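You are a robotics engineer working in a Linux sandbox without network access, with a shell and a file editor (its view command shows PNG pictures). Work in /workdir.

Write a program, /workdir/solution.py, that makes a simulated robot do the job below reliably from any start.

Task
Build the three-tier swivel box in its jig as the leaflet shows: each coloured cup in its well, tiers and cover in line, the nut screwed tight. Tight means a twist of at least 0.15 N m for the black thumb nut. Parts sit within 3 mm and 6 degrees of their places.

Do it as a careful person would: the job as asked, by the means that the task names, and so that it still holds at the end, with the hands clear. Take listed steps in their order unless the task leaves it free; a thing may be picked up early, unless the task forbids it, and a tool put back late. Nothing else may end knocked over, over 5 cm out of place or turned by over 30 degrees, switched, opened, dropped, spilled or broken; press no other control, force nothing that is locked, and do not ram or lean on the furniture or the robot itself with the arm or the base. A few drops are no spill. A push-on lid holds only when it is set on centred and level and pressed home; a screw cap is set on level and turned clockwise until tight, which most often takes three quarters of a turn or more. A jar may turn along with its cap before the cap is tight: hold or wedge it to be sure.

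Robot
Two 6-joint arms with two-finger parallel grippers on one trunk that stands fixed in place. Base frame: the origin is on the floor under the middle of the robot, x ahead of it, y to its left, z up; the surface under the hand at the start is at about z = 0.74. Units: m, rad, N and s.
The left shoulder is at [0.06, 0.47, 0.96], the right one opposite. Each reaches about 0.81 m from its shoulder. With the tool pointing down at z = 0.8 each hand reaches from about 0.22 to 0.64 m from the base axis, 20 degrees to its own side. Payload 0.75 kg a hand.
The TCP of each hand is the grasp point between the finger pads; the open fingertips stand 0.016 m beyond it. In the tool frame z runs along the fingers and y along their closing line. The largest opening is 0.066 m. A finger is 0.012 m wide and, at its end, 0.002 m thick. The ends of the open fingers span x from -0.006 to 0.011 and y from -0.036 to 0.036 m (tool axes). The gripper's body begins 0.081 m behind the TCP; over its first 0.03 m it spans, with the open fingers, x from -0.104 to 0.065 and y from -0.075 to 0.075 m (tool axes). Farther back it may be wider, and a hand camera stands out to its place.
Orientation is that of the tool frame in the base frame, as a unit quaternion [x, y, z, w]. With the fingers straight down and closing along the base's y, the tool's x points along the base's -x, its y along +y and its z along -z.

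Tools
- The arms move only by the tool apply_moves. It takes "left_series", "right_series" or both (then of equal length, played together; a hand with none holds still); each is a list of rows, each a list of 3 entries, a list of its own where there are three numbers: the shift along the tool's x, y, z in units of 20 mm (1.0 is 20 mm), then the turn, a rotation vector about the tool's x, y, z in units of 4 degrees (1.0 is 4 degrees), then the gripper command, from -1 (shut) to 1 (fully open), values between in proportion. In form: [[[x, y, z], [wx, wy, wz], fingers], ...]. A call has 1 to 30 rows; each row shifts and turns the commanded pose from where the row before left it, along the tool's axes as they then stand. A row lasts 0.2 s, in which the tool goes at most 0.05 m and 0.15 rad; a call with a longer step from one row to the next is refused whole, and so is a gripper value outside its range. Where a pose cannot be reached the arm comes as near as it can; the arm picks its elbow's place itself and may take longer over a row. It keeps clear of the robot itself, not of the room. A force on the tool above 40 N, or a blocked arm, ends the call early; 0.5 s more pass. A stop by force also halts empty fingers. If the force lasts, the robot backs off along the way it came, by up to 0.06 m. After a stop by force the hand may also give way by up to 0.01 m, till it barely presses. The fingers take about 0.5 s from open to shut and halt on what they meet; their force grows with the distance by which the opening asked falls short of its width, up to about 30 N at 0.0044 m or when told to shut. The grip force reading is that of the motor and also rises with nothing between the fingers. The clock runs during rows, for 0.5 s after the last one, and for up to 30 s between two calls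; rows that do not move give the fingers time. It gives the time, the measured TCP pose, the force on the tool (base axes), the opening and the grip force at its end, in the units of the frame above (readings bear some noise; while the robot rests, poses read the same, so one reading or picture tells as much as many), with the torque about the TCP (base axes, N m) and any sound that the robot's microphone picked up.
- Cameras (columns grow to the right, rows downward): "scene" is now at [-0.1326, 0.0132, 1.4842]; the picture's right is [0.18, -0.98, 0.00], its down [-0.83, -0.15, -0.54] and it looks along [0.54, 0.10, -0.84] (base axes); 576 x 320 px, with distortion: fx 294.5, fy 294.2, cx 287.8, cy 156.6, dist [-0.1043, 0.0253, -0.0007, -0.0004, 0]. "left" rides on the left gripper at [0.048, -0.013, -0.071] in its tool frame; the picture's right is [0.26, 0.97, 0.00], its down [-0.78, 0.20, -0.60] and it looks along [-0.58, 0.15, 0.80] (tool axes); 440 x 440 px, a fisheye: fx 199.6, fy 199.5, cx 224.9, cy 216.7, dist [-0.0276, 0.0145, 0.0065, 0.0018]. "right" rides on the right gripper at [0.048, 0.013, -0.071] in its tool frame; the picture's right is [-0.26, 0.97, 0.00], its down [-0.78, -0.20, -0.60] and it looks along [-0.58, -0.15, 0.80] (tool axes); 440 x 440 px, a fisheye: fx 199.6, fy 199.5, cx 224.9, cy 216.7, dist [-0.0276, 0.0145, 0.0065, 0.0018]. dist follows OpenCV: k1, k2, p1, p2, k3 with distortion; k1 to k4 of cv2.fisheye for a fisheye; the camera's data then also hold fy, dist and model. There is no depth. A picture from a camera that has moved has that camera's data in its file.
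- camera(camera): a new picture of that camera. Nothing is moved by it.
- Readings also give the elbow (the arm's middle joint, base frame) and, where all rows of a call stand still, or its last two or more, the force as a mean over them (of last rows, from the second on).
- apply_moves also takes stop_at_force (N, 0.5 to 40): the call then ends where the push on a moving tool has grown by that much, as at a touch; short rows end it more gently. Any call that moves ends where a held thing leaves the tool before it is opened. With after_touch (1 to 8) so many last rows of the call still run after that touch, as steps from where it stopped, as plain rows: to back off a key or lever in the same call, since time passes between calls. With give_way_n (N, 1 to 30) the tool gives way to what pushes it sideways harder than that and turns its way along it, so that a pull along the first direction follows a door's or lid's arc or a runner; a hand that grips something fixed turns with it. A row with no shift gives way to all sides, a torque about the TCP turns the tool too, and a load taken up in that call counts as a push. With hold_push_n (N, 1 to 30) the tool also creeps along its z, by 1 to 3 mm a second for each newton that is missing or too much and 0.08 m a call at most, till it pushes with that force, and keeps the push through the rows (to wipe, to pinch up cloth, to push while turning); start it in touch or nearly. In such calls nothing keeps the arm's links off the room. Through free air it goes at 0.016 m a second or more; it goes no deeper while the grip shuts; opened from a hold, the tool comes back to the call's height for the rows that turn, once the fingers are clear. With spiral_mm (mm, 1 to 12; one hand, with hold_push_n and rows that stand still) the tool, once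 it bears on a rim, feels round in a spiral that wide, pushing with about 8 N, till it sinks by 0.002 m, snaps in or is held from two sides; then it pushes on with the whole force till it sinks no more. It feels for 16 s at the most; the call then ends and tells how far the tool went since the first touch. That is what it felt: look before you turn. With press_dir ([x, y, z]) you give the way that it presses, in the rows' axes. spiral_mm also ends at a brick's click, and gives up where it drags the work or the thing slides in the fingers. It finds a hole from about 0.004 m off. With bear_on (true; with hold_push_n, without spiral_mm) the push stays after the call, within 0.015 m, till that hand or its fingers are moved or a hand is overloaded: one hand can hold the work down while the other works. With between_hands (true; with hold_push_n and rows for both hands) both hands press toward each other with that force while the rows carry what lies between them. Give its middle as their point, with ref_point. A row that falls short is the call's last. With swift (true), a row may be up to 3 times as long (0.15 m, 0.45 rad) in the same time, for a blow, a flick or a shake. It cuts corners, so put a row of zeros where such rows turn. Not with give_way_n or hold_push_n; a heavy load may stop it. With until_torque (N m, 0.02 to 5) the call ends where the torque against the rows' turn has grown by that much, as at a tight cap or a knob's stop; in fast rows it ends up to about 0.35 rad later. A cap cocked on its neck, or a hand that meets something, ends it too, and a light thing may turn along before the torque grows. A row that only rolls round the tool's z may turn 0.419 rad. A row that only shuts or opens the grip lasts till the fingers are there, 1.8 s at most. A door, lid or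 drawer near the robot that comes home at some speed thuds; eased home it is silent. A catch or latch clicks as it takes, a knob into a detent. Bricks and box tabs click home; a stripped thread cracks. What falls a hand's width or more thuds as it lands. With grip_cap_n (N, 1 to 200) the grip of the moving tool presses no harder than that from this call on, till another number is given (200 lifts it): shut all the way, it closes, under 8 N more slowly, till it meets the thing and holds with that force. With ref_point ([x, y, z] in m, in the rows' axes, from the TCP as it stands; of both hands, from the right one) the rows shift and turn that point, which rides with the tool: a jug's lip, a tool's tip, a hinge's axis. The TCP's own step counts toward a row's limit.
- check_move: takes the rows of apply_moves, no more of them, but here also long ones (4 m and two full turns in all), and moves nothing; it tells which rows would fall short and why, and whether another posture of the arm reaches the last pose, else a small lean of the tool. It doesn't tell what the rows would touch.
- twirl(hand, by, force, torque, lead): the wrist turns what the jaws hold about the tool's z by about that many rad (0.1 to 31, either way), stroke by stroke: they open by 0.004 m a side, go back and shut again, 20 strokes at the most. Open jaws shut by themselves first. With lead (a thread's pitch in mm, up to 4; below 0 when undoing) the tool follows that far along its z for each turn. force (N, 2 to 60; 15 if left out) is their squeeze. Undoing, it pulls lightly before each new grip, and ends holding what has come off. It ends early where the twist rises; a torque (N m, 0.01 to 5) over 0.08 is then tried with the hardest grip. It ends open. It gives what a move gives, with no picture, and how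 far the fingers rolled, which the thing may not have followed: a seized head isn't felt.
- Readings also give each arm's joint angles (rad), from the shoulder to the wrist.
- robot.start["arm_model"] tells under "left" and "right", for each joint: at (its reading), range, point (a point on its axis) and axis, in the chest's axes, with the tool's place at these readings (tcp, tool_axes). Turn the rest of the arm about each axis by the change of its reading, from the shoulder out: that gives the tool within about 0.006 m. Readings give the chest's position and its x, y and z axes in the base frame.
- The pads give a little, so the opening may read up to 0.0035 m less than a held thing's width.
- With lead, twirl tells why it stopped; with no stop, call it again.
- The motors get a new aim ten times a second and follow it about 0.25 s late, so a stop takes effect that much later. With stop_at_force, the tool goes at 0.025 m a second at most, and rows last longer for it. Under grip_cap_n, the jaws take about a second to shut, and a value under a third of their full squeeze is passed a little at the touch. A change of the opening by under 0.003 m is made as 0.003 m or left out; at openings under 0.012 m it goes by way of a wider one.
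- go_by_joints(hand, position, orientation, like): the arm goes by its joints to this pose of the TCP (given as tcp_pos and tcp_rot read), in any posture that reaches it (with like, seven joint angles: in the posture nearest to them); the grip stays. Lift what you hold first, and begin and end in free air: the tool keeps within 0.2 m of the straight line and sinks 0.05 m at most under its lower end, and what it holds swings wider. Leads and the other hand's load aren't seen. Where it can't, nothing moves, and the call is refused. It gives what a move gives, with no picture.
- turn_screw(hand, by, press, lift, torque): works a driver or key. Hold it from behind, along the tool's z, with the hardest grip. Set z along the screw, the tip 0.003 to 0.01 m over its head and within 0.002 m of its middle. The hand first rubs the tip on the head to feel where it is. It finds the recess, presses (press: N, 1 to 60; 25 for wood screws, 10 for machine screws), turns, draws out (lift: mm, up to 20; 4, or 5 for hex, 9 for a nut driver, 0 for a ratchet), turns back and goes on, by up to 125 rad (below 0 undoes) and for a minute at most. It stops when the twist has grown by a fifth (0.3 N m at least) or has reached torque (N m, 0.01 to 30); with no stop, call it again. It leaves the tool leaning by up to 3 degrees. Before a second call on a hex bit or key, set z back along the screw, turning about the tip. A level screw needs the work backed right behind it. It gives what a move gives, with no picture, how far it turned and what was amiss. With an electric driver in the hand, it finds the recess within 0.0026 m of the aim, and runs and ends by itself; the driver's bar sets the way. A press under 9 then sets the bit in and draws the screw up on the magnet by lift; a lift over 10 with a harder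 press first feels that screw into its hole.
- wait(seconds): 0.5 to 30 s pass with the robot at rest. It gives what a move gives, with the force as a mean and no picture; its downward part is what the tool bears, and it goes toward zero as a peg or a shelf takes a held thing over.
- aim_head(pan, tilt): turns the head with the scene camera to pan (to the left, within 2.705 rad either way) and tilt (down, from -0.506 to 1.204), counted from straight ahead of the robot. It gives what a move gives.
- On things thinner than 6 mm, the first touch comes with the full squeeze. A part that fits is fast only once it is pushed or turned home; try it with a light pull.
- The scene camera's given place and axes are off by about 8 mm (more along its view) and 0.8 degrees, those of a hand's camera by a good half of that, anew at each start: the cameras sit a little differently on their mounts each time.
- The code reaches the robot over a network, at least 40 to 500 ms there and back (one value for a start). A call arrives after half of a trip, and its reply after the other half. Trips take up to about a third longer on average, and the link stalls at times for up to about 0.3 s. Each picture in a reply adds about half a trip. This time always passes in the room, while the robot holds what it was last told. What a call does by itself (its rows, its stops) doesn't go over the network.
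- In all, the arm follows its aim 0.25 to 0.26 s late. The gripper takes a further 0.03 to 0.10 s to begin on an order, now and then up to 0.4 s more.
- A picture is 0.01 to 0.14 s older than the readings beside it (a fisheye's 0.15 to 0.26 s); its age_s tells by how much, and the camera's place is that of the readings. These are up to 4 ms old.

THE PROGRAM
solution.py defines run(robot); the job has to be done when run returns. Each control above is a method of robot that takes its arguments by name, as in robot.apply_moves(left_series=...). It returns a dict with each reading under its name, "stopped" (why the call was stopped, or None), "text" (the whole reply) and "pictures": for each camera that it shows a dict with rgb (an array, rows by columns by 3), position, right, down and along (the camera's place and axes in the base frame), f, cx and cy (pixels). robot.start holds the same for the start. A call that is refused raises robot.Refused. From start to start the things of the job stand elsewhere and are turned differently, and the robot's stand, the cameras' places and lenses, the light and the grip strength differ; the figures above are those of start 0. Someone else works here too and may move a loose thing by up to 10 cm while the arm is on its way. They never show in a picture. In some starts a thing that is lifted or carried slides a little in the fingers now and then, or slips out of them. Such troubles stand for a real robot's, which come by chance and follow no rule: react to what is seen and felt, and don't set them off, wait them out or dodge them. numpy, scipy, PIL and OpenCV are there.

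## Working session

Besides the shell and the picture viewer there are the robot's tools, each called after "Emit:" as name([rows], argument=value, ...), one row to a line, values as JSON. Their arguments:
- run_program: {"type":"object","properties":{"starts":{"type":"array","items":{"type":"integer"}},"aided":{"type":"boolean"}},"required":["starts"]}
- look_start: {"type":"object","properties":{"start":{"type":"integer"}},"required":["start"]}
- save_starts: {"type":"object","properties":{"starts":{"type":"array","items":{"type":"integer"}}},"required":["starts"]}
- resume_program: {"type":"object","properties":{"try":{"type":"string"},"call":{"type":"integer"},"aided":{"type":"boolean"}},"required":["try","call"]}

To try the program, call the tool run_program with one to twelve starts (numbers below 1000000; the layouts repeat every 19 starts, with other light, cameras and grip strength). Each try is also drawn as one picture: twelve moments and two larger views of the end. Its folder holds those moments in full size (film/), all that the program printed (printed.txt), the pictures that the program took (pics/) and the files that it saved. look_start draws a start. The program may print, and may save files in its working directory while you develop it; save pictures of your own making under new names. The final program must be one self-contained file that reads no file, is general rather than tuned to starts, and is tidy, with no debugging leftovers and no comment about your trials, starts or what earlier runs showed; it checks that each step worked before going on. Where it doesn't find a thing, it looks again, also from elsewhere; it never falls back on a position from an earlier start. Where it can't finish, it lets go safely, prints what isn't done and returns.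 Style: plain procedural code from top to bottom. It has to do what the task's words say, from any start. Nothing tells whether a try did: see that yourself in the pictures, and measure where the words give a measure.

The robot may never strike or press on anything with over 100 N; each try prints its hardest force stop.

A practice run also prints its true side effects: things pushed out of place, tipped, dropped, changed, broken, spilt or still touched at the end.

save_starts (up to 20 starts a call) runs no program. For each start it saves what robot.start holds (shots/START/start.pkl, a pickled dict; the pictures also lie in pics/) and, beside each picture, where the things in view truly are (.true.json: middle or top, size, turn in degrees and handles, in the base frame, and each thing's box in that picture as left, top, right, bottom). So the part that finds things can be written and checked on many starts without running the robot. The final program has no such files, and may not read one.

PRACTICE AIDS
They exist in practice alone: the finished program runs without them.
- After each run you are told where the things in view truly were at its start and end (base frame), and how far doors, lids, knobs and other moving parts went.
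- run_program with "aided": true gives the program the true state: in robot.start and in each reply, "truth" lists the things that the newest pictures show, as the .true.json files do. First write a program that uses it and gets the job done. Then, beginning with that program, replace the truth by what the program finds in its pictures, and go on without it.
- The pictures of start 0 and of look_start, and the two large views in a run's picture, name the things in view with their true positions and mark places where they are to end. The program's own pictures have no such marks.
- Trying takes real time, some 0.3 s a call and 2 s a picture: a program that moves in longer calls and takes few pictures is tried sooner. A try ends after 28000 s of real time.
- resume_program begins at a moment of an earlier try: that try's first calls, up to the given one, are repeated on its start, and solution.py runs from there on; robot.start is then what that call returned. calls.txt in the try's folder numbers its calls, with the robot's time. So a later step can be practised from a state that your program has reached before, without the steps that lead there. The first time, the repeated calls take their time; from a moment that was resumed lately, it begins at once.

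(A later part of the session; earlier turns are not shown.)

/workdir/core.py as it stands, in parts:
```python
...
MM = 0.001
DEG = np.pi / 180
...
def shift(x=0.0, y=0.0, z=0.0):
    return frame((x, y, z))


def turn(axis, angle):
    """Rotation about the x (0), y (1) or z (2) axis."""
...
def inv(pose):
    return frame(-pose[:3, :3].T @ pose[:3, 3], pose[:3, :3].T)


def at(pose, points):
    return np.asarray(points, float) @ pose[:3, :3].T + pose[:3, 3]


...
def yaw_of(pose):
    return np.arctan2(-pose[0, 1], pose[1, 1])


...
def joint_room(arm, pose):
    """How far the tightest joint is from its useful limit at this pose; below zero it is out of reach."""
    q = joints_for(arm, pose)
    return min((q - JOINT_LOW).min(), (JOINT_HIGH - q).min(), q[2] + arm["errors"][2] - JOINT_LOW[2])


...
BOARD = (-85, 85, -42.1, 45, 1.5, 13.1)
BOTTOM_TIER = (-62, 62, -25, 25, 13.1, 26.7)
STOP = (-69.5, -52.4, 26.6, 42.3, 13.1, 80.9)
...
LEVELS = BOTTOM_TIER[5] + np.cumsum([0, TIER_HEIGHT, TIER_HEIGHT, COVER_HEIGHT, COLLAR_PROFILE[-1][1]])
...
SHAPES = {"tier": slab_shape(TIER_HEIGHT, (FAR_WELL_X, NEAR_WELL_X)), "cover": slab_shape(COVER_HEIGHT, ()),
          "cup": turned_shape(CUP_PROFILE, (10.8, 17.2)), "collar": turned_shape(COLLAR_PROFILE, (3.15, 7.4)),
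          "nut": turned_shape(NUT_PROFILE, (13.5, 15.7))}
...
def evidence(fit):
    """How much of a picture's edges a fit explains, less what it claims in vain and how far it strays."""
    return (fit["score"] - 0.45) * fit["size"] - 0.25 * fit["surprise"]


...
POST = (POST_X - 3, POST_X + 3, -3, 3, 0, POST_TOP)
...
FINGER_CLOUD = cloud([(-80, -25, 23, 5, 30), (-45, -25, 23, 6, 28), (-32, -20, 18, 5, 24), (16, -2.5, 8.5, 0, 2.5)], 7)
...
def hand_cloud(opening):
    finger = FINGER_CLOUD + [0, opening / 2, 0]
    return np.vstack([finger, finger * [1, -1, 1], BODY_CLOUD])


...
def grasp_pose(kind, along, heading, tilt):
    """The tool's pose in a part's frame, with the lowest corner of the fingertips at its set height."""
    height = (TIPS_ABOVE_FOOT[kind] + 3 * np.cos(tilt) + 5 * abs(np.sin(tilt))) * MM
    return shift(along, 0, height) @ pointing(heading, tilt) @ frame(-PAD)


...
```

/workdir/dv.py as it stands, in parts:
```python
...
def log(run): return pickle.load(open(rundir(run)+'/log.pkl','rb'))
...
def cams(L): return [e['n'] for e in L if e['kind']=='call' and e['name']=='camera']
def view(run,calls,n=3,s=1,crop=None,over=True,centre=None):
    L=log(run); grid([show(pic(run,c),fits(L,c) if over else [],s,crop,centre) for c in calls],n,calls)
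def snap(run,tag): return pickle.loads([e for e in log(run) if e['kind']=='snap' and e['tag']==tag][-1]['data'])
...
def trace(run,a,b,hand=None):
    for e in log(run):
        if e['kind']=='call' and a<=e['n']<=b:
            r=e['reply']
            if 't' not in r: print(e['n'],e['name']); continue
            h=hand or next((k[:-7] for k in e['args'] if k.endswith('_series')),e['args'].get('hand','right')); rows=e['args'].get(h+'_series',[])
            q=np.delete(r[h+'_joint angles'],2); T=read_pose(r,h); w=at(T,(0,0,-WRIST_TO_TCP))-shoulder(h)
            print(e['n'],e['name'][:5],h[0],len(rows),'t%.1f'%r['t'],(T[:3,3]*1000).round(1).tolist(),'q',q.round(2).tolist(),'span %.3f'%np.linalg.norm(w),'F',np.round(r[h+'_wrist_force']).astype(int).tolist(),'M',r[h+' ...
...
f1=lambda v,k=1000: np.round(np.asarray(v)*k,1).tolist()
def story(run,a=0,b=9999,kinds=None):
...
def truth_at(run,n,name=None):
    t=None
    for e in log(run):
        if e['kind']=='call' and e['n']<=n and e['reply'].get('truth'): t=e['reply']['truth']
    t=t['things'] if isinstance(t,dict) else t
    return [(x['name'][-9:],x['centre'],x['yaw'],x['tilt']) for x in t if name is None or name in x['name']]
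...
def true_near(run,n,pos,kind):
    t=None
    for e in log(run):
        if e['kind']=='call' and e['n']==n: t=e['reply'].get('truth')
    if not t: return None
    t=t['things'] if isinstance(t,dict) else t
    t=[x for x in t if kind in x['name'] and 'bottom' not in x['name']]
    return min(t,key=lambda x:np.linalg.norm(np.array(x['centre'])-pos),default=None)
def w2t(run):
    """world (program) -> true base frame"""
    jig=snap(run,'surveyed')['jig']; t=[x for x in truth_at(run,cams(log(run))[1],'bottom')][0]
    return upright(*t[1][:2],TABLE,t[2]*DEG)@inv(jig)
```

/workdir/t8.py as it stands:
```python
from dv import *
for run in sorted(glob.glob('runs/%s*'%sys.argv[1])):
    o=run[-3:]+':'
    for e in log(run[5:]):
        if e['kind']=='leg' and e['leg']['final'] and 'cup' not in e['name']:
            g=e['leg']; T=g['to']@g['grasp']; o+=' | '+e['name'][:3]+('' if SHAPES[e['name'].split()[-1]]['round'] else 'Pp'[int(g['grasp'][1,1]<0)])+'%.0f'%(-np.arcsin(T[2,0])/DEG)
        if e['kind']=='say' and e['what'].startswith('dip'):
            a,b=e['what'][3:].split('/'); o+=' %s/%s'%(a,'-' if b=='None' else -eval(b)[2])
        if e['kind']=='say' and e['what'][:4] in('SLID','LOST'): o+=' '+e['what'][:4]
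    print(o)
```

Emit:
run_program(starts=[229,231,236,237,238,241,242,243,245,246], aided=true)

```text
start 229: the program ran to its end; ended at 963 s after 516 calls; force stops 0; side effects: none; picture: runs/020_start229/film.png
truly, at the start (base frame, m): pale tier middle [0.555, 0.292, 0.751], turned -112.0 degrees; dark tier middle [0.505, -0.261, 0.751], turned -76.0 degrees; swivel cover middle [0.344, -0.334, 0.746], turned -8.0 degrees; little lacquered cup middle [0.356, -0.002, 0.748], turned -107.0 degrees; little lacquered cup middle [0.308, 0.286, 0.748], turned -23.0 degrees; little lacquered cup middle [0.254, -0.109, 0.748], turned -98.0 degrees; little lacquered cup middle [0.259, -0.046, 0.748], turned 6.0 degrees; little lacquered cup middle [0.539, 0.114, 0.748], turned -115.0 degrees; little lacquered cup middle [0.354, 0.086, 0.748], turned -98.0 degrees; brass collar middle [0.468, -0.147, 0.744], turned -6.0 degrees; black thumb nut middle [0.341, -0.149, 0.752], turned 163.0 degrees; bottom tier middle [0.45, -0.02, 0.793], turned -90.0 degrees; leaflet middle [0.69, -0.004, 0.873], turned -90.0 degrees
truly, at the end (base frame, m): pale tier middle [0.45, -0.02, 0.778], turned -91.0 degrees; dark tier middle [0.45, -0.02, 0.801], turned -91.0 degrees; swivel cover middle [0.45, -0.02, 0.819], turned -91.0 degrees; little lacquered cup middle [0.451, 0.016, 0.802], turned -57.0 degrees; little lacquered cup middle [0.45, -0.028, 0.802], turned -87.0 degrees; brass collar middle [0.449, -0.07, 0.829], turned 8.0 degrees; black thumb nut middle [0.449, -0.07, 0.845], turned 122.0 degrees; grooved post middle [0.5, -0.512, 0.797], turned -90.0 degrees; stepped roof middle [0.35, -0.64, 0.769], turned -90.0 degrees; grooved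 post middle [0.5, -0.578, 0.797], turned 0.0 degrees; grooved post middle [0.5, -0.642, 0.797], turned -90.0 degrees; post holder middle [0.5, -0.61, 0.75], turned -90.0 degrees
The box is built and the nut is tight.
calls 516 t 962.7 cpu 56

start 231: the program ran to its end; ended at 1017 s after 482 calls; force stops 0; side effects: none; picture: runs/020_start231/film.png
truly, at the start (base frame, m): pale tier middle [0.426, 0.249, 0.751], turned -21.0 degrees; dark tier middle [0.537, -0.331, 0.751], turned 8.0 degrees; swivel cover middle [0.392, -0.318, 0.746], turned 44.0 degrees; little lacquered cup middle [0.396, 0.092, 0.748], turned -22.0 degrees; little lacquered cup middle [0.262, 0.144, 0.748], turned 31.0 degrees; little lacquered cup middle [0.541, 0.036, 0.748], turned 23.0 degrees; little lacquered cup middle [0.275, -0.083, 0.748], turned -30.0 degrees; little lacquered cup middle [0.287, 0.207, 0.748], turned 85.0 degrees; little lacquered cup middle [0.502, 0.16, 0.748], turned -6.0 degrees; black thumb nut middle [0.362, -0.172, 0.752], turned 104.0 degrees; bottom tier middle [0.45, -0.07, 0.793], turned -90.0 degrees; leaflet middle [0.688, -0.065, 0.873], turned -91.0 degrees; grooved post middle [0.5, -0.562, 0.797], turned -90.0 degrees
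truly, at the end (base frame, m): pale tier middle [0.45, -0.07, 0.778], turned -91.0 degrees; dark tier middle [0.45, -0.07, 0.801], turned -91.0 degrees; swivel cover middle [0.45, -0.07, 0.819], turned -91.0 degrees; brass collar middle [0.449, -0.12, 0.829], turned 56.0 degrees; black thumb nut middle [0.45, -0.12, 0.845], turned 51.0 degrees; grooved post middle [0.5, -0.562, 0.797], turned -90.0 degrees; stepped roof middle [0.35, -0.69, 0.769], turned -90.0 degrees; grooved post middle [0.5, -0.628, 0.797], turned 0.0 degrees
truly, parts that move: door lever turns from 0 (shut) to 40 (open) degrees: -0 at the start, -0 to -0 on the way, -0 at the end
The box is built and the nut is tight.
calls 482 t 1017.3 cpu 53

start 236: the program ran to its end; ended at 471 s after 291 calls; force stops 0; side effects: none; picture: runs/020_start236/film.png
truly, at the start (base frame, m): pale tier middle [0.564, 0.27, 0.751], turned -32.0 degrees; dark tier middle [0.573, -0.174, 0.751], turned 108.0 degrees; swivel cover middle [0.396, -0.34, 0.746], turned 64.0 degrees; little lacquered cup middle [0.389, 0.155, 0.748], turned 15.0 degrees; little lacquered cup middle [0.388, -0.057, 0.748], turned 6.0 degrees; little lacquered cup middle [0.441, -0.177, 0.748], turned -91.0 degrees; little lacquered cup middle [0.418, 0.084, 0.748], turned -173.0 degrees; little lacquered cup middle [0.408, 0.232, 0.748], turned -87.0 degrees; little lacquered cup middle [0.519, 0.129, 0.748], turned 106.0 degrees; black thumb nut middle [0.356, -0.159, 0.752], turned -3.0 degrees; bottom tier middle [0.5, -0.02, 0.793], turned -90.0 degrees; grooved post middle [0.55, -0.512, 0.797], turned -90.0 degrees; leaflet middle [0.743, -0.017, 0.873], turned -90.0 degrees
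truly, at the end (base frame, m): pale tier middle [0.499, -0.02, 0.778], turned -89.0 degrees; dark tier middle [0.498, -0.02, 0.801], turned -89.0 degrees; swivel cover middle [0.498, -0.02, 0.819], turned -89.0 degrees; little lacquered cup middle [0.497, 0.016, 0.802], turned 108.0 degrees; little lacquered cup middle [0.499, -0.029, 0.802], turned 116.0 degrees; brass collar middle [0.571, 0.015, 0.744], turned -113.0 degrees; black thumb nut middle [0.356, -0.159, 0.752], turned -3.0 degrees; stepped roof middle [0.4, -0.64, 0.769], turned -90.0 degrees; grooved post middle [0.55, -0.512, 0.797], turned -90.0 degrees; grooved post middle [0.55, -0.578, 0.797], turned 0.0 degrees
truly, parts that move: door lever turns from 0 (shut) to 40 (open) degrees: -0 at the start, -0 to -0 on the way, -0 at the end
Not done: collar, nut, tightening the nut - the collar is out of reach
calls 291 t 470.6 cpu 45

start 237: the program ran to its end; ended at 943 s after 563 calls; force stops 0; side effects: none; picture: runs/020_start237/film.png
truly, at the start (base frame, m): pale tier middle [0.379, 0.385, 0.751], turned 33.0 degrees; dark tier middle [0.548, -0.146, 0.751], turned 152.0 degrees; swivel cover middle [0.371, -0.163, 0.746], turned 150.0 degrees; little lacquered cup middle [0.387, 0.203, 0.748], turned 97.0 degrees; little lacquered cup middle [0.311, 0.004, 0.748], turned 159.0 degrees; little lacquered cup middle [0.587, 0.149, 0.748], turned -32.0 degrees; little lacquered cup middle [0.315, 0.134, 0.748], turned -161.0 degrees; little lacquered cup middle [0.59, 0.084, 0.748], turned -146.0 degrees; little lacquered cup middle [0.564, 0.229, 0.748], turned 75.0 degrees; brass collar middle [0.39, 0.065, 0.744], turned -85.0 degrees; black thumb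 nut middle [0.566, -0.27, 0.752], turned -72.0 degrees; bottom tier middle [0.5, 0.03, 0.793], turned -90.0 degrees; leaflet middle [0.742, 0.125, 0.873], turned -88.0 degrees
truly, at the end (base frame, m): pale tier middle [0.5, 0.03, 0.778], turned -91.0 degrees; dark tier middle [0.5, 0.03, 0.801], turned -90.0 degrees; swivel cover middle [0.5, 0.03, 0.819], turned -90.0 degrees; brass collar middle [0.5, -0.02, 0.829], turned -113.0 degrees; black thumb nut middle [0.5, -0.02, 0.845], turned -85.0 degrees; stepped roof middle [0.4, -0.59, 0.769], turned -90.0 degrees; grooved post middle [0.55, -0.462, 0.797], turned -90.0 degrees; grooved post middle [0.55, -0.528, 0.797], turned 0.0 degrees; grooved post middle [0.55, -0.592, 0.797], turned -90.0 degrees; post holder middle [0.55, -0.56, 0.75], turned -90.0 degrees
truly, parts that move: door lever turns from 0 (shut) to 40 (open) degrees: -0 at the start, -0 to -0 on the way, -0 at the end
The box is built and the nut is tight.
calls 563 t 943.0 cpu 52

start 238: the program ran to its end; ended at 597 s after 283 calls; force stops 0; side effects: none; picture: runs/020_start238/film.png
truly, at the start (base frame, m): pale tier middle [0.432, 0.149, 0.751], turned -100.0 degrees; dark tier middle [0.552, -0.271, 0.751], turned -83.0 degrees; swivel cover middle [0.369, -0.322, 0.746], turned 91.0 degrees; little lacquered cup middle [0.351, 0.273, 0.748], turned 35.0 degrees; little lacquered cup middle [0.342, 0.135, 0.748], turned -106.0 degrees; little lacquered cup middle [0.377, 0.035, 0.748], turned 124.0 degrees; little lacquered cup middle [0.567, -0.136, 0.748], turned -52.0 degrees; little lacquered cup middle [0.579, 0.116, 0.748], turned 89.0 degrees; little lacquered cup middle [0.488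, 0.3, 0.748], turned -118.0 degrees; brass collar middle [0.478, -0.229, 0.744], turned 84.0 degrees; black thumb nut middle [0.64, -0.312, 0.752], turned -177.0 degrees; bottom tier middle [0.5, -0.07, 0.793], turned -90.0 degrees
truly, at the end (base frame, m): pale tier middle [0.498, -0.069, 0.778], turned -89.0 degrees; dark tier middle [0.498, -0.069, 0.801], turned -89.0 degrees; swivel cover middle [0.369, -0.322, 0.746], turned 91.0 degrees; little lacquered cup middle [0.499, -0.034, 0.808], turned 54.0 degrees; little lacquered cup middle [0.497, -0.077, 0.808], turned -83.0 degrees; black thumb nut middle [0.64, -0.312, 0.752], turned -177.0 degrees; grooved post middle [0.55, -0.562, 0.797], turned -90.0 degrees; stepped roof middle [0.4, -0.69, 0.769], turned -90.0 degrees; grooved post middle [0.55, -0.628, 0.797], turned 0.0 degrees
truly, parts that move: door lever turns from 0 (shut) to 40 (open) degrees: -0 at the start, -0 to -0 on the way, -0 at the end
Not done: purple cup, cover, collar, nut, tightening the nut - the purple cup is nowhere to be seen
calls 283 t 596.9 cpu 65

start 241: the program ran to its end; ended at 845 s after 469 calls; force stops 0; side effects: none; picture: runs/020_start241/film.png
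truly, at the start (base frame, m): pale tier middle [0.343, -0.088, 0.751], turned -37.0 degrees; dark tier middle [0.479, -0.405, 0.751], turned 91.0 degrees; swivel cover middle [0.364, -0.291, 0.746], turned 103.0 degrees; little lacquered cup middle [0.244, -0.092, 0.748], turned -12.0 degrees; little lacquered cup middle [0.386, 0.094, 0.748], turned 69.0 degrees; little lacquered cup middle [0.245, 0.181, 0.748], turned 176.0 degrees; little lacquered cup middle [0.39, 0.196, 0.748], turned 147.0 degrees; little lacquered cup middle [0.355, 0.031, 0.748], turned -175.0 degrees; little lacquered cup middle [0.458, 0.077, 0.748], turned -3.0 degrees; brass collar middle [0.273, -0.259, 0.744], turned -18.0 degrees; black thumb nut middle [0.331, -0.182, 0.752], turned 160.0 degrees; bottom tier middle [0.45, -0.12, 0.793], turned -90.0 degrees; leaflet middle [0.657, -0.037, 0.873], turned -98.0 degrees
truly, at the end (base frame, m): pale tier middle [0.45, -0.12, 0.778], turned -90.0 degrees; dark tier middle [0.45, -0.12, 0.801], turned -90.0 degrees; swivel cover middle [0.45, -0.12, 0.819], turned -90.0 degrees; brass collar middle [0.45, -0.169, 0.829], turned -17.0 degrees; black thumb nut middle [0.45, -0.17, 0.845], turned 114.0 degrees; grooved post middle [0.5, -0.612, 0.797], turned -90.0 degrees
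truly, parts that move: door lever turns from 0 (shut) to 40 (open) degrees: -0 at the start, -0 to -0 on the way, -0 at the end
The box is built and the nut is tight.
calls 469 t 844.8 cpu 53

start 242: the program ran to its end; ended at 809 s after 498 calls; force stops 0; side effects: none; picture: runs/020_start242/film.png
truly, at the start (base frame, m): pale tier middle [0.323, -0.109, 0.751], turned -176.0 degrees; dark tier middle [0.565, -0.402, 0.751], turned -81.0 degrees; swivel cover middle [0.361, -0.383, 0.746], turned -31.0 degrees; little lacquered cup middle [0.43, -0.254, 0.748], turned 143.0 degrees; little lacquered cup middle [0.262, 0.024, 0.748], turned 4.0 degrees; little lacquered cup middle [0.411, 0.203, 0.748], turned 88.0 degrees; little lacquered cup middle [0.271, 0.134, 0.748], turned -31.0 degrees; little lacquered cup middle [0.375, 0.034, 0.748], turned 62.0 degrees; little lacquered cup middle [0.508, 0.118, 0.748], turned -5.0 degrees; black thumb nut middle [0.309, -0.271, 0.752], turned -15.0 degrees; bottom tier middle [0.45, -0.12, 0.793], turned -90.0 degrees; leaflet middle [0.698, -0.102, 0.873], turned -91.0 degrees
truly, at the end (base frame, m): pale tier middle [0.45, -0.12, 0.778], turned -90.0 degrees; dark tier middle [0.45, -0.12, 0.801], turned -90.0 degrees; swivel cover middle [0.45, -0.12, 0.819], turned -90.0 degrees; brass collar middle [0.451, -0.169, 0.829], turned -8.0 degrees; black thumb nut middle [0.45, -0.169, 0.845], turned -61.0 degrees; grooved post middle [0.5, -0.612, 0.797], turned -90.0 degrees; grooved post middle [0.5, -0.677, 0.797], turned 0.0 degrees; stepped roof middle [0.35, -0.74, 0.769], turned -90.0 degrees; bottom tier middle [0.45, -0.119, 0.793], turned -90.0 degrees
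truly, parts that move: door lever turns from 0 (shut) to 40 (open) degrees: -0 at the start, -0 to -0 on the way, -0 at the end
The box is built and the nut is tight.
calls 498 t 808.7 cpu 52

start 243: the program ran to its end; ended at 1061 s after 545 calls; force stops 0; side effects: none; picture: runs/020_start243/film.png
truly, at the start (base frame, m): pale tier middle [0.465, 0.194, 0.751], turned -66.0 degrees; dark tier middle [0.485, -0.317, 0.751], turned -97.0 degrees; swivel cover middle [0.375, -0.118, 0.746], turned -88.0 degrees; little lacquered cup middle [0.36, 0.078, 0.748], turned -66.0 degrees; little lacquered cup middle [0.541, 0.079, 0.748], turned 14.0 degrees; little lacquered cup middle [0.265, 0.007, 0.748], turned 21.0 degrees; little lacquered cup middle [0.404, 0.318, 0.748], turned -67.0 degrees; little lacquered cup middle [0.359, 0.215, 0.748], turned 106.0 degrees; little lacquered cup middle [0.33, 0.353, 0.748], turned -56.0 degrees; brass collar middle [0.531, -0.12, 0.744], turned 49.0 degrees; black thumb nut middle [0.303, -0.239, 0.752], turned 89.0 degrees; bottom tier middle [0.45, -0.02, 0.793], turned -90.0 degrees; leaflet middle [0.677, -0.061, 0.873], turned -89.0 degrees; door lever middle [0.715, 0.611, 1.021], turned to -0.0 degrees (shut 0.0, open 40.0)
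truly, at the end (base frame, m): pale tier middle [0.45, -0.019, 0.778], turned -90.0 degrees; dark tier middle [0.45, -0.019, 0.801], turned -90.0 degrees; swivel cover middle [0.45, -0.019, 0.819], turned -90.0 degrees; little lacquered cup middle [0.451, 0.019, 0.802], turned 168.0 degrees; little lacquered cup middle [0.451, -0.027, 0.802], turned -26.0 degrees; brass collar middle [0.451, -0.069, 0.829], turned 119.0 degrees; black thumb nut middle [0.45, -0.069, 0.845], turned 97.0 degrees; grooved post middle [0.5, -0.512, 0.797], turned -90.0 degrees; stepped roof middle [0.35, -0.64, 0.769], turned -90.0 degrees; grooved post middle [0.5, -0.578, 0.797], turned 0.0 degrees; grooved post middle [0.5, -0.642, 0.797], turned -90.0 degrees; post holder middle [0.5, -0.61, 0.75], turned -90.0 degrees
truly, parts that move: door lever turns from 0 (shut) to 40 (open) degrees: -0 at the start, -0 to -0 on the way, -0 at the end
The box is built and the nut is tight.
calls 545 t 1060.4 cpu 51

start 245: the program ran to its end; ended at 896 s after 505 calls; force stops 0; side effects: none; picture: runs/020_start245/film.png
truly, at the start (base frame, m): pale tier middle [0.548, 0.206, 0.751], turned 91.0 degrees; dark tier middle [0.487, -0.31, 0.751], turned -162.0 degrees; swivel cover middle [0.351, -0.188, 0.746], turned -3.0 degrees; little lacquered cup middle [0.314, 0.169, 0.748], turned 96.0 degrees; little lacquered cup middle [0.334, 0.286, 0.748], turned -134.0 degrees; little lacquered cup middle [0.368, -0.001, 0.748], turned -37.0 degrees; little lacquered cup middle [0.331, 0.079, 0.748], turned -101.0 degrees; little lacquered cup middle [0.341, -0.101, 0.748], turned 53.0 degrees; little lacquered cup middle [0.552, 0.054, 0.748], turned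 -59.0 degrees; brass collar middle [0.481, 0.073, 0.744], turned 171.0 degrees; black thumb nut middle [0.312, -0.279, 0.752], turned 19.0 degrees; bottom tier middle [0.5, -0.07, 0.793], turned -90.0 degrees; leaflet middle [0.726, -0.058, 0.873], turned -89.0 degrees
truly, at the end (base frame, m): pale tier middle [0.5, -0.07, 0.778], turned -91.0 degrees; dark tier middle [0.5, -0.07, 0.801], turned -90.0 degrees; swivel cover middle [0.5, -0.07, 0.819], turned -90.0 degrees; brass collar middle [0.5, -0.12, 0.829], turned -164.0 degrees; black thumb nut middle [0.499, -0.12, 0.845], turned -73.0 degrees; grooved post middle [0.55, -0.562, 0.797], turned -90.0 degrees; stepped roof middle [0.4, -0.69, 0.769], turned -90.0 degrees; grooved post middle [0.55, -0.628, 0.797], turned 0.0 degrees
truly, parts that move: door lever turns from 0 (shut) to 40 (open) degrees: -0 at the start, -0 to -0 on the way, -0 at the end
The box is built and the nut is tight.
calls 505 t 895.6 cpu 50

start 246: the program ran to its end; ended at 207 s after 106 calls; force stops 0; side effects: none; picture: runs/020_start246/film.png
truly, at the start (base frame, m): pale tier middle [0.483, -0.011, 0.751], turned -90.0 degrees; dark tier middle [0.546, -0.325, 0.751], turned -92.0 degrees; swivel cover middle [0.318, -0.294, 0.746], turned 171.0 degrees; little lacquered cup middle [0.317, -0.088, 0.748], turned 171.0 degrees; little lacquered cup middle [0.254, 0.029, 0.748], turned -100.0 degrees; little lacquered cup middle [0.425, 0.319, 0.748], turned -124.0 degrees; little lacquered cup middle [0.307, 0.21, 0.748], turned 29.0 degrees; little lacquered cup middle [0.233, -0.046, 0.748], turned -126.0 degrees; little lacquered cup middle [0.4, 0.154, 0.748], turned -16.0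 degrees; brass collar middle [0.392, -0.187, 0.744], turned 153.0 degrees; black thumb nut middle [0.33, 0.145, 0.752], turned -58.0 degrees; bottom tier middle [0.4, -0.02, 0.793], turned -90.0 degrees; leaflet middle [0.63, 0.006, 0.873], turned -88.0 degrees
truly, at the end (base frame, m): pale tier middle [0.483, -0.011, 0.751], turned -90.0 degrees; dark tier middle [0.546, -0.325, 0.751], turned -92.0 degrees; swivel cover middle [0.318, -0.294, 0.746], turned 171.0 degrees; little lacquered cup middle [0.401, 0.018, 0.756], turned 51.0 degrees; little lacquered cup middle [0.401, -0.028, 0.756], turned 170.0 degrees; little lacquered cup middle [0.425, 0.319, 0.748], turned -124.0 degrees; little lacquered cup middle [0.307, 0.21, 0.748], turned 29.0 degrees; little lacquered cup middle [0.233, -0.046, 0.748], turned -126.0 degrees; little lacquered cup middle [0.307, 0.061, 0.748], turned -30.0 degrees; brass collar middle [0.392, -0.187, 0.744], turned 153.0 degrees; black thumb nut middle [0.33, 0.145, 0.752], turned -58.0 degrees; grooved post middle [0.45, -0.512, 0.797], turned -90.0 degrees; grooved post middle [0.45, -0.578, 0.797], turned 0.0 degrees; stepped roof middle [0.3, -0.64, 0.769], turned -90.0 degrees; grooved post middle [0.45, -0.642, 0.797], turned -90.0 degrees; post holder middle [0.45, -0.61, 0.75], turned -90.0 degrees
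Not done: pale tier, green cup, orange cup, dark tier, blue cup, purple cup, cover, collar, nut, tightening the nut - the pale tier is out of reach
calls 106 t 207.3 cpu 35
```

```bash
cd /workdir && python t8.py 020; python - <<'E'
from dv import *
story('020_start238',kinds=('leg','say','lined'))
print(truth_at('020_start238',9999))
story('020_start236',0,80,kinds=('leg','say'))
E
```

```text
229: SLID | palp-36 6.4/- | darp6 1.8/1.7 1.6/1.5 5.0/5.0 9.2/9.0 LOST | covp6 0.8/0.6 1.9/1.7 2.2/2.0 1.0/0.9 0.4/0.5 8.0/7.8 | col0 8.3/7.8 | nut6 4.3/4.1
231: LOST | palp0 1.4/1.9 10.2/10.9 | darP12 5.5/- | covp-12 7.4/7.4 | col-12 5.2/5.0 | nut0 3.9/3.8
236: | palp18 7.4/7.4 | darp18 0.9/0.6 6.7/6.8 | covp18 5.9/5.8
237: | palp-36 6.8/- | darp30 6.9/7.0 SLID SLID | covp36 6.2/6.2 | col24 0.7/0.7 8.6/8.5 | nut24 3.0/3.4
238: | palp42 1.5/2.5 8.8/9.7 SLID | darp12 5.8/6.1 LOST SLID SLID LOST
241: | palp0 8.6/8.9 | darp0 5.1/5.1 | covp0 8.1/7.8 | col-12 6.9/6.8 | nut0 3.4/3.5
242: | palp0 5.2/3.3 9.6/10.4 | darp0 1.5/1.3 10.0/6.4 | covp0 0.5/0.6 1.9/1.8 10.1/10.4 | col-12 4.4/4.7 9.6/10.0 | nut0 0.5/0.5 3.6/3.8
243: SLID | palp6 6.2/6.5 | darp6 2.0/1.9 1.9/1.8 1.6/1.6 1.8/1.6 3.4/3.5 10.9/10.8 | covp6 6.8/6.6 | col12 SLID 1.0/0.8 2.2/1.6 1.6/1.3 1.7/1.4 2.0/1.7 1.9/1.6 2.4/2.1 3.5/2.8 6.2/5.8 | nut6 4.3/3.7
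245: | palp36 9.2/9.6 | darp6 4.8/4.9 8.5/8.7 SLID | covp6 1.0/1.3 11.0/11.0 | col6 2.1/2.5 8.3/8.6 | nut6 2.7/2.9
246: LOST SLID SLID
 missing []
38 red cup l  t36 c3.0: yy L@52[0.9,0.2,13.5] y home0.89[0.2,-1.2,0.9]
56 yellow cup r  t30 c2.5: yy L@76[0.2,-0.7,10.0] y home0.88[0.6,-0.0,1.3]
80 pale tier r  t42 c3.5: yy yy L@97[-0.0,-0.4,3.9] dip1.5/[-1.3,0.1,-2.5] dip8.8/[0.1,0.0,-9.7] y seat0.86[-1.0,-0.0,0.2],1.3
111 green cup r  t18 c0.7: yy L@124[-0.1,-0.7,12.7] y home0.88[-0.4,0.1,0.3]
128 orange cup r  t-12 c2.6: SLID[1.1,-0.0,-2.5][0.1,0.6,0.0] yy L@144[0.8,-0.4,11.4] y home0.85[0.8,-1.1,1.1]
148 dark tier r  t12 c1.2: yy yy L@165[0.0,-0.4,1.4] dip5.8/[-1.0,-1.3,-6.1] y seat0.75[-1.4,-0.9,-0.7],0.9
174 blue cup l  t30 c2.2: LOST
183 blue cup l  t30 c2.3: SLID[-3.8,-0.1,1.7][0.0,1.9,0.0] yy L@196[-0.2,-0.3,11.6] y home0.56[-0.9,1.1,-0.3]
200 purple cup l  t42 c3.4: SLID[4.1,0.4,-1.4][-0.3,1.8,0.0] yy L@214[1.1,0.3,12.8] y home0.48[0.4,-2.6,0.4] LOST
[('pale tier', [0.498, -0.069, 0.778], -89.0, 0), ('dark tier', [0.498, -0.069, 0.801], -89.0, 0), ('vel cover', [0.369, -0.322, 0.746], 91.0, 0), ('uered cup', [0.501, -0.033, 0.756], 121.0, 0), ('uered cup', [0.5, -0.078, 0.756], -93.0, 0), ('uered cup', [0.498, -0.032, 0.779], 108.0, 0), ('uered cup', [0.497, -0.079, 0.779], 33.0, 0), ('uered cup', [0.499, -0.034, 0.808], 54.0, 35), ('uered cup', [0.497, -0.077, 0.808], -83.0, 36), ('ss collar', [0.478, -0.229, 0.744], 84.0, 0), ('thumb nut', [0.64, -0.312, 0.752], -177.0, 0), ('oved post', [0.55, -0.562, 0.797], -90.0, 0), ('pped roof', [0.4, -0.69, 0.769], -90.0, 0), ('oved post', [0.55, -0.628, 0.797], 0.0, 0)]
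 missing []
38 red cup l  t-24 c1.6: yy y home0.84[0.1,0.8,1.5]
59 yellow cup r  t-18 c1.3: yy
```

View /workdir/runs/020_start238/film.png

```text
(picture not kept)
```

```bash
cd /workdir && python - <<'E'
from dv import *
run='020_start238'; L=log(run)
for e in L:
    if e['kind']=='call' and e['name']=='camera' and (128<e['n']<150 or 183<e['n']<222):
        t=e['reply']['truth']; t=t['things'] if isinstance(t,dict) else t
        print(e['n'],[(x['centre'],x['tilt']) for x in t if 'cup' in x['name'] and (x['tilt'] or x['centre'][2]>0.752) and x['centre'][2] not in(0.756,0.779)])
print(L[[i for i,e in enumerate(L) if e['kind']=='call' and e['name']=='camera'][-1]]['reply']['truth'] if 0 else '')
c=[c for c in cams(L) if 185<c<220]; print(c)
view(run,c[1:5]+c[-4:],4,2,320,centre=(228,170))
E
```

```text
131 []
133 []
136 []
139 [([0.571, -0.132, 0.773], 1)]
142 [([0.495, -0.08, 0.809], 3)]
148 []
186 []
188 []
190 []
193 [([0.598, 0.212, 0.769], 0)]
195 [([0.497, -0.026, 0.83], 0)]
200 [([0.499, -0.034, 0.808], 35)]
203 [([0.499, -0.034, 0.808], 35)]
205 [([0.499, -0.034, 0.808], 35)]
207 [([0.499, -0.034, 0.808], 35)]
210 [([0.499, -0.034, 0.808], 35), ([0.492, 0.299, 0.769], 2)]
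212 [([0.499, -0.034, 0.808], 35), ([0.5, -0.075, 0.834], 2)]
218 [([0.499, -0.034, 0.808], 35), ([0.497, -0.077, 0.808], 36)]

[186, 188, 190, 193, 195, 200, 203, 205, 207, 210, 212, 218]
```

View /workdir/v/a.png

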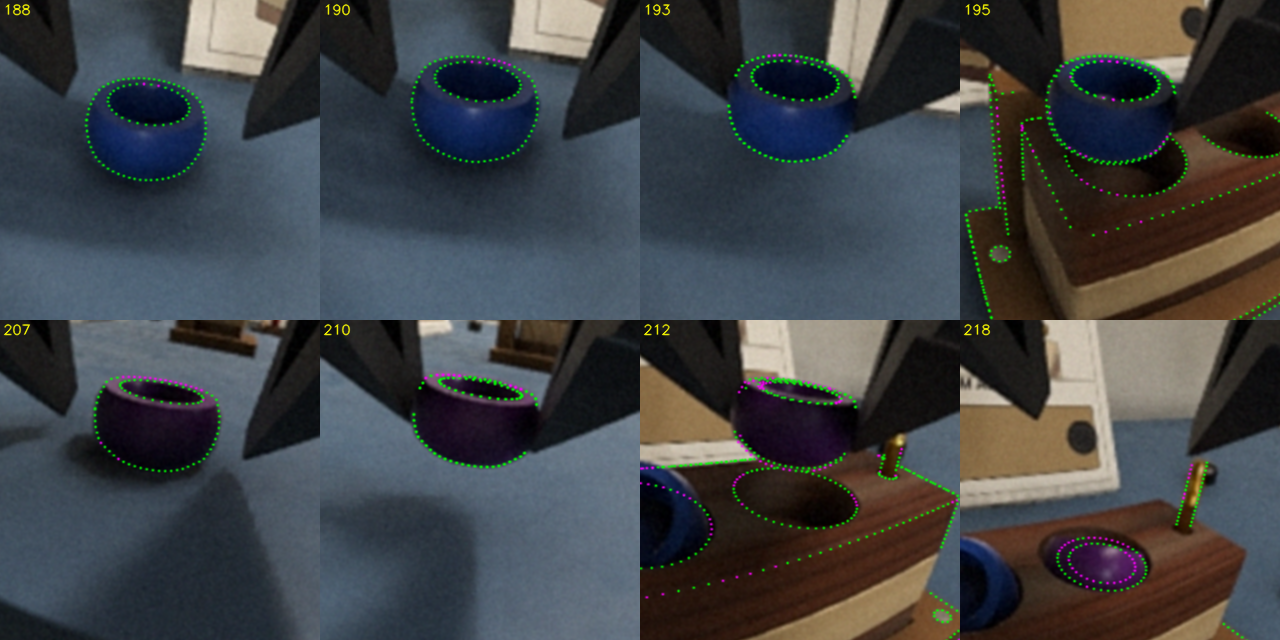

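```bash
cd /workdir && cat > t17.py <<'E'
from dv import *
def inhand(run,a,b,kind):
    L=log(run); W=w2t(run); h=SHAPES[kind]['height']/2
    for c in [c for c in cams(L) if a<=c<=b]:
        F=[e for e in L if e['kind']=='fit' and e['call']==c and e['what']==kind and e['fit']]
        if not F: continue
        e=F[0]; t=true_near(run,c,at(W@e['cam']@e['fit']['pose'],(0,0,h)),kind)
        tt=at(inv(W@e['tool']),t['centre'])
        print(c,'true',f1(tt),t['tilt'],*[' fit%s s%.2f e%.1f'%(f1(at(inv(e['tool'])@e['cam']@e['fit']['pose'],(0,0,h))),e['fit']['score'],evidence(e['fit'])) for e in F])
if __name__=='__main__': inhand(sys.argv[1],int(sys.argv[2]),int(sys.argv[3]),sys.argv[4])
E
python t17.py 020_start238 128 215 cup; python - <<'E'
import sys; sys.path.insert(0,'/workdir')
from dv import *
trace('020_start238',194,200); trace('020_start238',211,218)
E
```

```text
131 true [-4.9, -1.1, 55.8] 0  fit[-4.4, -0.4, 55.4] s0.64 e16.5
133 true [0.9, -1.4, 27.8] 0  fit[1.8, -0.8, 27.0] s0.65 e19.4
136 true [3.7, 0.4, 15.3] 0  fit[5.0, 1.2, 12.9] s0.68 e20.1
139 true [4.5, 0.2, 14.2] 1  fit[4.9, -0.1, 13.1] s0.75 e25.1  fit[4.9, -0.1, 13.2] s0.77 e27.8
142 true [4.5, 0.2, 13.8] 3  fit[4.7, 0.1, 13.3] s0.67 e18.9  fit[3.3, -0.1, 15.2] s0.74 e24.5
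178 true [42.3, 85.0, 26.8] 0  fit[12.9, -7.8, 42.5] s0.32 e-10.8
183 true [45.4, 70.2, 162.7] 0  fit[45.3, 69.3, 162.1] s0.88 e20.6
186 true [26.0, -1.1, 51.4] 0  fit[25.7, -1.3, 50.4] s0.87 e35.4
188 true [7.8, 1.8, 24.2] 0  fit[7.7, 1.7, 23.2] s0.86 e35.9
190 true [5.3, -0.2, 16.8] 0  fit[4.9, -0.2, 15.6] s0.82 e32.3
193 true [5.8, 0.7, 15.4] 0  fit[5.4, 0.4, 14.7] s0.82 e28.8  fit[5.6, 0.3, 14.3] s0.82 e28.8
195 true [5.3, 0.0, 14.8] 0  fit[5.6, 0.2, 14.5] s0.72 e20.4  fit[7.1, -0.1, 12.4] s0.80 e28.4
203 true [33.3, -1.9, 49.6] 0  fit[30.9, -1.7, 50.2] s0.85 e32.3
205 true [14.5, -0.1, 24.5] 0  fit[12.3, -0.1, 24.0] s0.71 e21.0
207 true [5.1, -0.5, 16.2] 0  fit[3.2, -0.3, 15.1] s0.72 e20.3
210 true [3.3, 0.6, 15.6] 2  fit[2.5, 0.3, 14.8] s0.76 e18.5  fit[2.5, 0.3, 14.9] s0.79 e20.3
212 true [3.1, -0.7, 15.5] 2  fit[3.3, 0.3, 15.4] s0.55 e5.4  fit[0.9, 0.5, 19.0] s0.72 e15.2
194 apply l 18 t376.7 [498.0, -20.6, 843.7] q [0.87, 0.91, 0.92, -0.13, 0.82, 0.29] span 0.566 F [-17, 22, 2] M [0.11, -0.02, 0.02] w 0.0316 
195 camera
196 apply l 3 t378.7 [500.7, -27.6, 839.7] q [0.88, 0.92, 0.92, -0.14, 0.77, 0.31] span 0.566 F [-9, 11, 3] M [0.37, 0.25, 0.05] w 0.0316 
197 apply l 5 t380.5 [502.1, -30.1, 833.2] q [0.88, 0.94, 0.93, -0.15, 0.74, 0.31] span 0.565 F [4, -4, 7] M [0.34, 0.3, 0.11] w 0.0316 
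198 apply l 1 t382.1 [502.6, -30.4, 833.1] q [0.88, 0.94, 0.93, -0.15, 0.73, 0.31] span 0.565 F [12, -14, 1] M [0.27, 0.38, 0.11] w 0.0406 
199 apply l 7 t384.3 [502.7, -33.1, 877.4] q [0.88, 0.88, 0.88, -0.13, 0.82, 0.28] span 0.570 F [-5, 4, -8] M [-0.29, -0.33, -0.06] w 0.0406 
200 camera
211 apply l 26 t407.4 [499.3, -64.1, 845.5] q [0.89, 0.92, 1.0, -0.05, 0.47, 0.11] span 0.557 F [-9, 13, 4] M [0.34, 0.39, 0.06] w 0.0312 
212 camera
213 apply l 4 t409.7 [494.9, -67.3, 845.3] q [0.9, 0.91, 1.03, -0.09, 0.44, 0.16] span 0.554 F [19, -24, -5] M [0.33, 0.37, 0.06] w 0.0312 
214 apply l 2 t410.9 [496.1, -63.3, 841.2] q [0.9, 0.91, 1.05, -0.08, 0.43, 0.14] span 0.552 F [17, -24, -6] M [0.34, 0.13, 0.01] w 0.0312 
215 apply l 5 t412.7 [493.5, -64.3, 831.2] q [0.9, 0.92, 1.06, -0.1, 0.41, 0.17] span 0.551 F [-3, 3, 5] M [0.43, 0.22, 0.02] w 0.0312 
216 apply l 1 t414.8 [493.3, -64.5, 831.2] q [0.9, 0.92, 1.06, -0.1, 0.41, 0.17] span 0.551 F [-1, 1, -1] M [-0.1, -0.2, -0.08] w 0.0402 
217 apply l 7 t417.0 [492.7, -62.6, 871.8] q [0.9, 0.85, 1.05, -0.1, 0.48, 0.16] span 0.551 F [-2, 2, -10] M [-0.31, -0.31, -0.04] w 0.0402 
218 camera
```

```bash
cd /workdir && cat > t18.py <<'E'
from dv import *
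def boxdist(P,box):
    lo=np.array(box[::2])*MM; hi=np.array(box[1::2])*MM
    d=np.maximum(lo-P,P-hi); return (np.linalg.norm(d.clip(0),axis=1)+d.max(1).clip(None,0)).min()
job=snap('020_start236','surveyed'); part=job['parts']['collar']; print(at(inv(job['jig']),part['pose'][:3,3]))
for level in (0,1,3):
  for roll in (0,-10,10,-20,20):
    R=[]
    for extra in (8,):
      pts=hand_cloud(0.017+extra*MM)
      for hand,arm in job['arms'].items():
        for yaw in range(0,360,5):
            for tilt in range(-54,60,6):
                T=part['pose']@turn(2,yaw*DEG)@shift(z=0.003)@turn(0,roll*DEG)@shift(z=-0.003+abs(roll)*0.0002)@grasp_pose('collar',0,0,tilt*DEG)
                room=min(joint_room(arm,T),joint_room(arm,shift(z=.03)@T))
                if room<0.02: continue
                P=at(inv(job['jig'])@T,pts); B=[BOARD,BOTTOM_TIER[:5]+(LEVELS[level],),STOP,POST]
                d=[boxdist(P,b) for b in B]+[P[len(FINGER_CLOUD)*2:,2].min()]
                R.append((round(min(d)*1000,1),hand[0],round(yaw_of(T)/DEG),tilt,round(room,2),int(np.argmin(d))))
    print(level,roll,[tuple(x if isinstance(x,str) else float(x) for x in r) for r in sorted(R)[::-1][:3]])
E
python t18.py
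```

```text
[-0.035   0.071  -0.0001]
0 0 [(2.7, 'l', -40.0, 30.0, 0.04, 0.0), (2.6, 'l', -35.0, 30.0, 0.03, 2.0), (2.2, 'l', -30.0, 36.0, 0.1, 0.0)]
0 -10 [(3.1, 'l', -20.0, 30.0, 0.06, 2.0), (2.9, 'l', -25.0, 36.0, 0.13, 2.0), (2.6, 'l', -25.0, 42.0, 0.07, 2.0)]
0 10 [(2.3, 'l', 155.0, -36.0, 0.14, 2.0), (2.2, 'l', 155.0, -30.0, 0.08, 2.0), (1.5, 'l', 160.0, -30.0, 0.08, 2.0)]
0 -20 [(1.3, 'l', -10.0, 24.0, 0.06, 2.0), (0.9, 'l', -10.0, 30.0, 0.12, 2.0), (0.1, 'r', -165.0, -30.0, 0.07, 3.0)]
0 20 [(5.7, 'r', 15.0, 30.0, 0.05, 2.0), (2.6, 'r', 20.0, 36.0, 0.1, 3.0), (1.0, 'r', 20.0, 30.0, 0.04, 3.0)]
1 0 [(-6.4, 'l', -65.0, 36.0, 0.05, 2.0), (-6.6, 'l', -65.0, 42.0, 0.1, 2.0), (-6.7, 'l', 110.0, -48.0, 0.09, 2.0)]
1 -10 [(-0.2, 'l', -15.0, 30.0, 0.06, 1.0), (-0.3, 'l', -20.0, 30.0, 0.06, 1.0), (-0.3, 'l', -25.0, 30.0, 0.06, 1.0)]
1 10 [(-4.6, 'l', 170.0, -30.0, 0.06, 2.0), (-5.0, 'l', 165.0, -30.0, 0.07, 1.0), (-5.1, 'l', 155.0, -30.0, 0.08, 1.0)]
1 -20 [(1.3, 'l', -10.0, 24.0, 0.06, 2.0), (0.8, 'l', -10.0, 30.0, 0.12, 1.0), (-0.8, 'l', -5.0, 24.0, 0.07, 2.0)]
1 20 [(-0.2, 'l', 170.0, -24.0, 0.08, 2.0), (-2.0, 'l', 165.0, -30.0, 0.13, 2.0), (-2.4, 'l', 170.0, -30.0, 0.13, 2.0)]
3 0 [(-6.7, 'l', 110.0, -48.0, 0.09, 2.0), (-6.8, 'l', 105.0, -48.0, 0.05, 2.0), (-6.9, 'l', 110.0, -42.0, 0.07, 2.0)]
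3 -10 [(-6.4, 'l', -65.0, 42.0, 0.02, 2.0), (-6.6, 'l', -65.0, 54.0, 0.08, 2.0), (-6.6, 'l', -65.0, 48.0, 0.06, 2.0)]
3 10 [(-6.4, 'l', 115.0, -48.0, 0.07, 2.0), (-6.6, 'l', 110.0, -48.0, 0.02, 2.0), (-6.7, 'l', 115.0, -42.0, 0.04, 2.0)]
3 -20 [(-5.1, 'l', -20.0, 24.0, 0.03, 1.0), (-6.3, 'l', -60.0, 48.0, 0.04, 2.0), (-6.5, 'l', -55.0, 48.0, 0.08, 2.0)]
3 20 [(-6.3, 'l', 125.0, -42.0, 0.05, 2.0), (-6.4, 'l', 130.0, -36.0, 0.03, 2.0), (-7.0, 'l', 120.0, -48.0, 0.04, 2.0)]
```

```bash
cd /workdir && cat > t19.py <<'E'
from dv import *
rows=[]
for run in sorted(glob.glob('runs/019*')+glob.glob('runs/020*')):
    run=run[5:]; L=log(run); W=w2t(run); name=None; first=None
    for i,e in enumerate(L):
        if e['kind']=='leg': name=e['name']; kind=name.split()[-1]; first=None
        if e['kind']=='call' and 't' in e['reply']: last=e['reply']
        if name and e['kind']=='fit' and e['what']==kind and L[i+1]['kind']=='fit' and L[i+1]['what']==kind and L[i+1]['call']==e['call'] and e['fit'] and L[i+1]['fit'] and np.abs(e['guess']-L[i+1]['guess']).max()<1e-9:
            h=SHAPES[kind]['height']/2; c=e['call']; seat=inv(e['tool'])@e['cam']
            t=true_near(run,c,at(W@e['cam']@e['fit']['pose'],(0,0,h)),kind)
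            if t is None: continue
            pt=(0,0,h)
            tt=at(inv(W@e['tool']),t['centre']); F=[e['fit'],L[i+1]['fit']]
            slid=L[i+2]['kind']=='say' and L[i+2]['what'].startswith('SLID')
            rows.append(dict(run=run,call=c,name=name,kind=kind,true=tt,tilt=t['tilt'],guess=at(seat@e['guess'],pt),fit=[at(seat@f['pose'],pt) for f in F],score=[f['score'] for f in F],ev=[evidence(f) for f in F],size=F[0]['size'],slid=slid,first=first is None,prev=first,seat=seat,e=e,down=(W@e['tool'])[2,:3]))
            first=rows[-1]
pickle.dump(rows,open('held.pkl','wb'))
print(len(rows))
for r in rows:
    d=r['true']-(r['prev']['true'] if r['prev'] else r['guess'])
    if r['slid'] or (np.linalg.norm(d)>(2.4 if r['prev'] else 3.5)*MM):
        print(r['run'][-3:],r['call'],r['name'][:3],'S' if r['slid'] else '-','1st' if r['first'] else '','true d',f1(d),'t',r['tilt'],'wide d',f1(r['fit'][1]-r['guess']),np.round(r['score'],2),'de%.2f'%((r['ev'][1]-r['ev'][0])/r['size']))
E
python t19.py | sed 's/, /,/g'
```

```text
720
209 112 pal -  true d [1.9,-1.0,1.4] t 0 wide d [0.2,0.2,0.1] [0.83 0.83] de0.00
209 224 pur S  true d [1.0,-0.1,0.2] t 0 wide d [1.8,0.9,-2.9] [0.79 0.83] de0.07
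211 208 blu S  true d [0.5,1.2,0.7] t 1 wide d [1.3,-0.1,-2.9] [0.77 0.82] de0.07
211 342 nut - 1st true d [2.9,-0.5,-2.2] t 1 wide d [-1.2,-0.5,0.4] [0.84 0.85] de0.02
213 71 yel S  true d [1.5,-1.2,-1.7] t 0 wide d [1.5,0.2,-3.7] [0.76 0.79] de0.07
213 93 pal -  true d [-1.5,0.6,-1.9] t 1 wide d [0.0,1.0,-0.1] [0.71 0.71] de0.00
213 152 gre - 1st true d [3.0,1.7,-0.7] t 0 wide d [0.4,0.7,-1.0] [0.76 0.77] de0.01
213 154 gre -  true d [-2.4,-1.5,-0.7] t 2 wide d [0.4,0.6,-1.0] [0.78 0.78] de0.01
213 357 col S  true d [0.3,-0.2,-0.3] t 1 wide d [-0.3,1.0,-0.2] [0.66 0.74] de0.06
214 67 red S  true d [-1.5,-0.2,0.2] t 1 wide d [1.0,0.4,-2.5] [0.82 0.86] de0.06
214 178 dar - 1st true d [-2.2,-0.1,-2.9] t 1 wide d [-1.6,-0.2,-1.5] [0.8 0.8] de0.01
214 209 blu S  true d [0.0,0.5,-0.8] t 1 wide d [1.6,0.1,-3.3] [0.79 0.83] de0.07
214 226 pur S  true d [-1.1,-0.0,-0.4] t 0 wide d [1.2,0.3,-3.1] [0.74 0.82] de0.10
215 73 yel -  true d [-1.2,0.3,-2.3] t 0 wide d [1.0,0.1,-1.6] [0.81 0.81] de0.01
215 94 pal -  true d [-2.2,-0.5,-1.3] t 0 wide d [-0.3,-0.2,-0.2] [0.72 0.72] de0.00
215 214 blu -  true d [2.5,0.6,-1.8] t 2 wide d [1.5,-0.2,-2.1] [0.8  0.83] de0.06
215 233 pur -  true d [-2.3,2.1,-3.0] t 0 wide d [0.6,-0.2,-2.4] [0.79 0.8 ] de0.03
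220 69 yel S  true d [0.3,0.8,-0.3] t 1 wide d [0.8,-0.3,-2.3] [0.77 0.84] de0.08
220 189 dar -  true d [-1.1,-0.1,4.4] t 5 wide d [-1.6,-0.3,6.0] [0.68 0.68] de0.05
220 193 dar S  true d [-0.0,-0.1,2.1] t 4 wide d [-2.3,-0.3,7.8] [0.57 0.67] de0.15
221 51 red S  true d [0.1,0.4,-0.1] t 0 wide d [2.3,-0.9,-2.3] [0.73 0.79] de0.06
225 109 pal S  true d [0.4,0.3,-0.2] t 0 wide d [1.0,-1.0,-0.8] [0.69 0.77] de0.09
225 238 blu S  true d [0.7,0.2,-0.1] t 1 wide d [0.9,-1.3,-2.0] [0.81 0.86] de0.06
229 70 yel S  true d [-0.3,-0.4,-0.4] t 1 wide d [1.0,-0.9,-2.2] [0.78 0.84] de0.06
229 250 cov -  true d [-0.2,0.3,2.5] t 2 wide d [-0.2,0.5,0.8] [0.85 0.85] de0.00
231 96 pal -  true d [0.1,-0.2,8.3] t 3 wide d [0.4,0.5,6.3] [0.68 0.69] de0.07
236 178 dar -  true d [-2.0,1.8,-2.3] t 0 wide d [-0.1,0.7,0.2] [0.74 0.74] de0.00
237 219 blu S  true d [0.2,-0.7,-0.7] t 0 wide d [2.3,-1.3,-3.4] [0.75 0.85] de0.12
237 238 pur S  true d [-0.6,-0.6,0.9] t 0 wide d [0.9,-1.3,-2.5] [0.8  0.84] de0.06
237 324 nut - 1st true d [2.1,-0.1,-3.4] t 1 wide d [-0.4,0.2,-0.8] [0.8 0.8] de0.01
238 142 ora S  true d [0.0,-0.0,-0.4] t 3 wide d [-1.7,-0.0,2.2] [0.67 0.74] de0.06
238 195 blu S  true d [-0.5,-0.7,-0.6] t 0 wide d [2.1,-0.1,-3.2] [0.72 0.8 ] de0.10
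238 212 pur S  true d [-0.2,-1.3,-0.1] t 2 wide d [-2.3,0.5,3.9] [0.55 0.72] de0.16
241 236 pur - 1st true d [-3.5,-0.9,-0.5] t 1 wide d [-2.2,-0.6,-0.9] [0.79 0.79] de0.03
243 52 red S  true d [-0.0,0.2,0.4] t 1 wide d [0.7,1.4,-2.4] [0.75 0.84] de0.09
243 192 dar -  true d [-0.1,-0.1,3.2] t 2 wide d [-0.1,0.8,2.3] [0.72 0.72] de0.01
243 302 col S 1st true d [-0.3,1.3,-0.5] t 1 wide d [-0.8,1.2,0.4] [0.65 0.72] de0.10
245 205 blu S  true d [0.3,-0.3,-0.6] t 1 wide d [2.4,0.5,-4.5] [0.66 0.72] de0.06
245 246 cov -  true d [1.2,1.0,2.6] t 4 wide d [0.0,-0.2,2.7] [0.84 0.84] de0.01
246 60 red S  true d [0.2,0.1,0.6] t 1 wide d [2.1,1.0,-3.5] [0.75 0.82] de0.06
246 80 yel S  true d [0.6,0.1,1.7] t 2 wide d [0.6,1.4,-2.8] [0.68 0.78] de0.09
```

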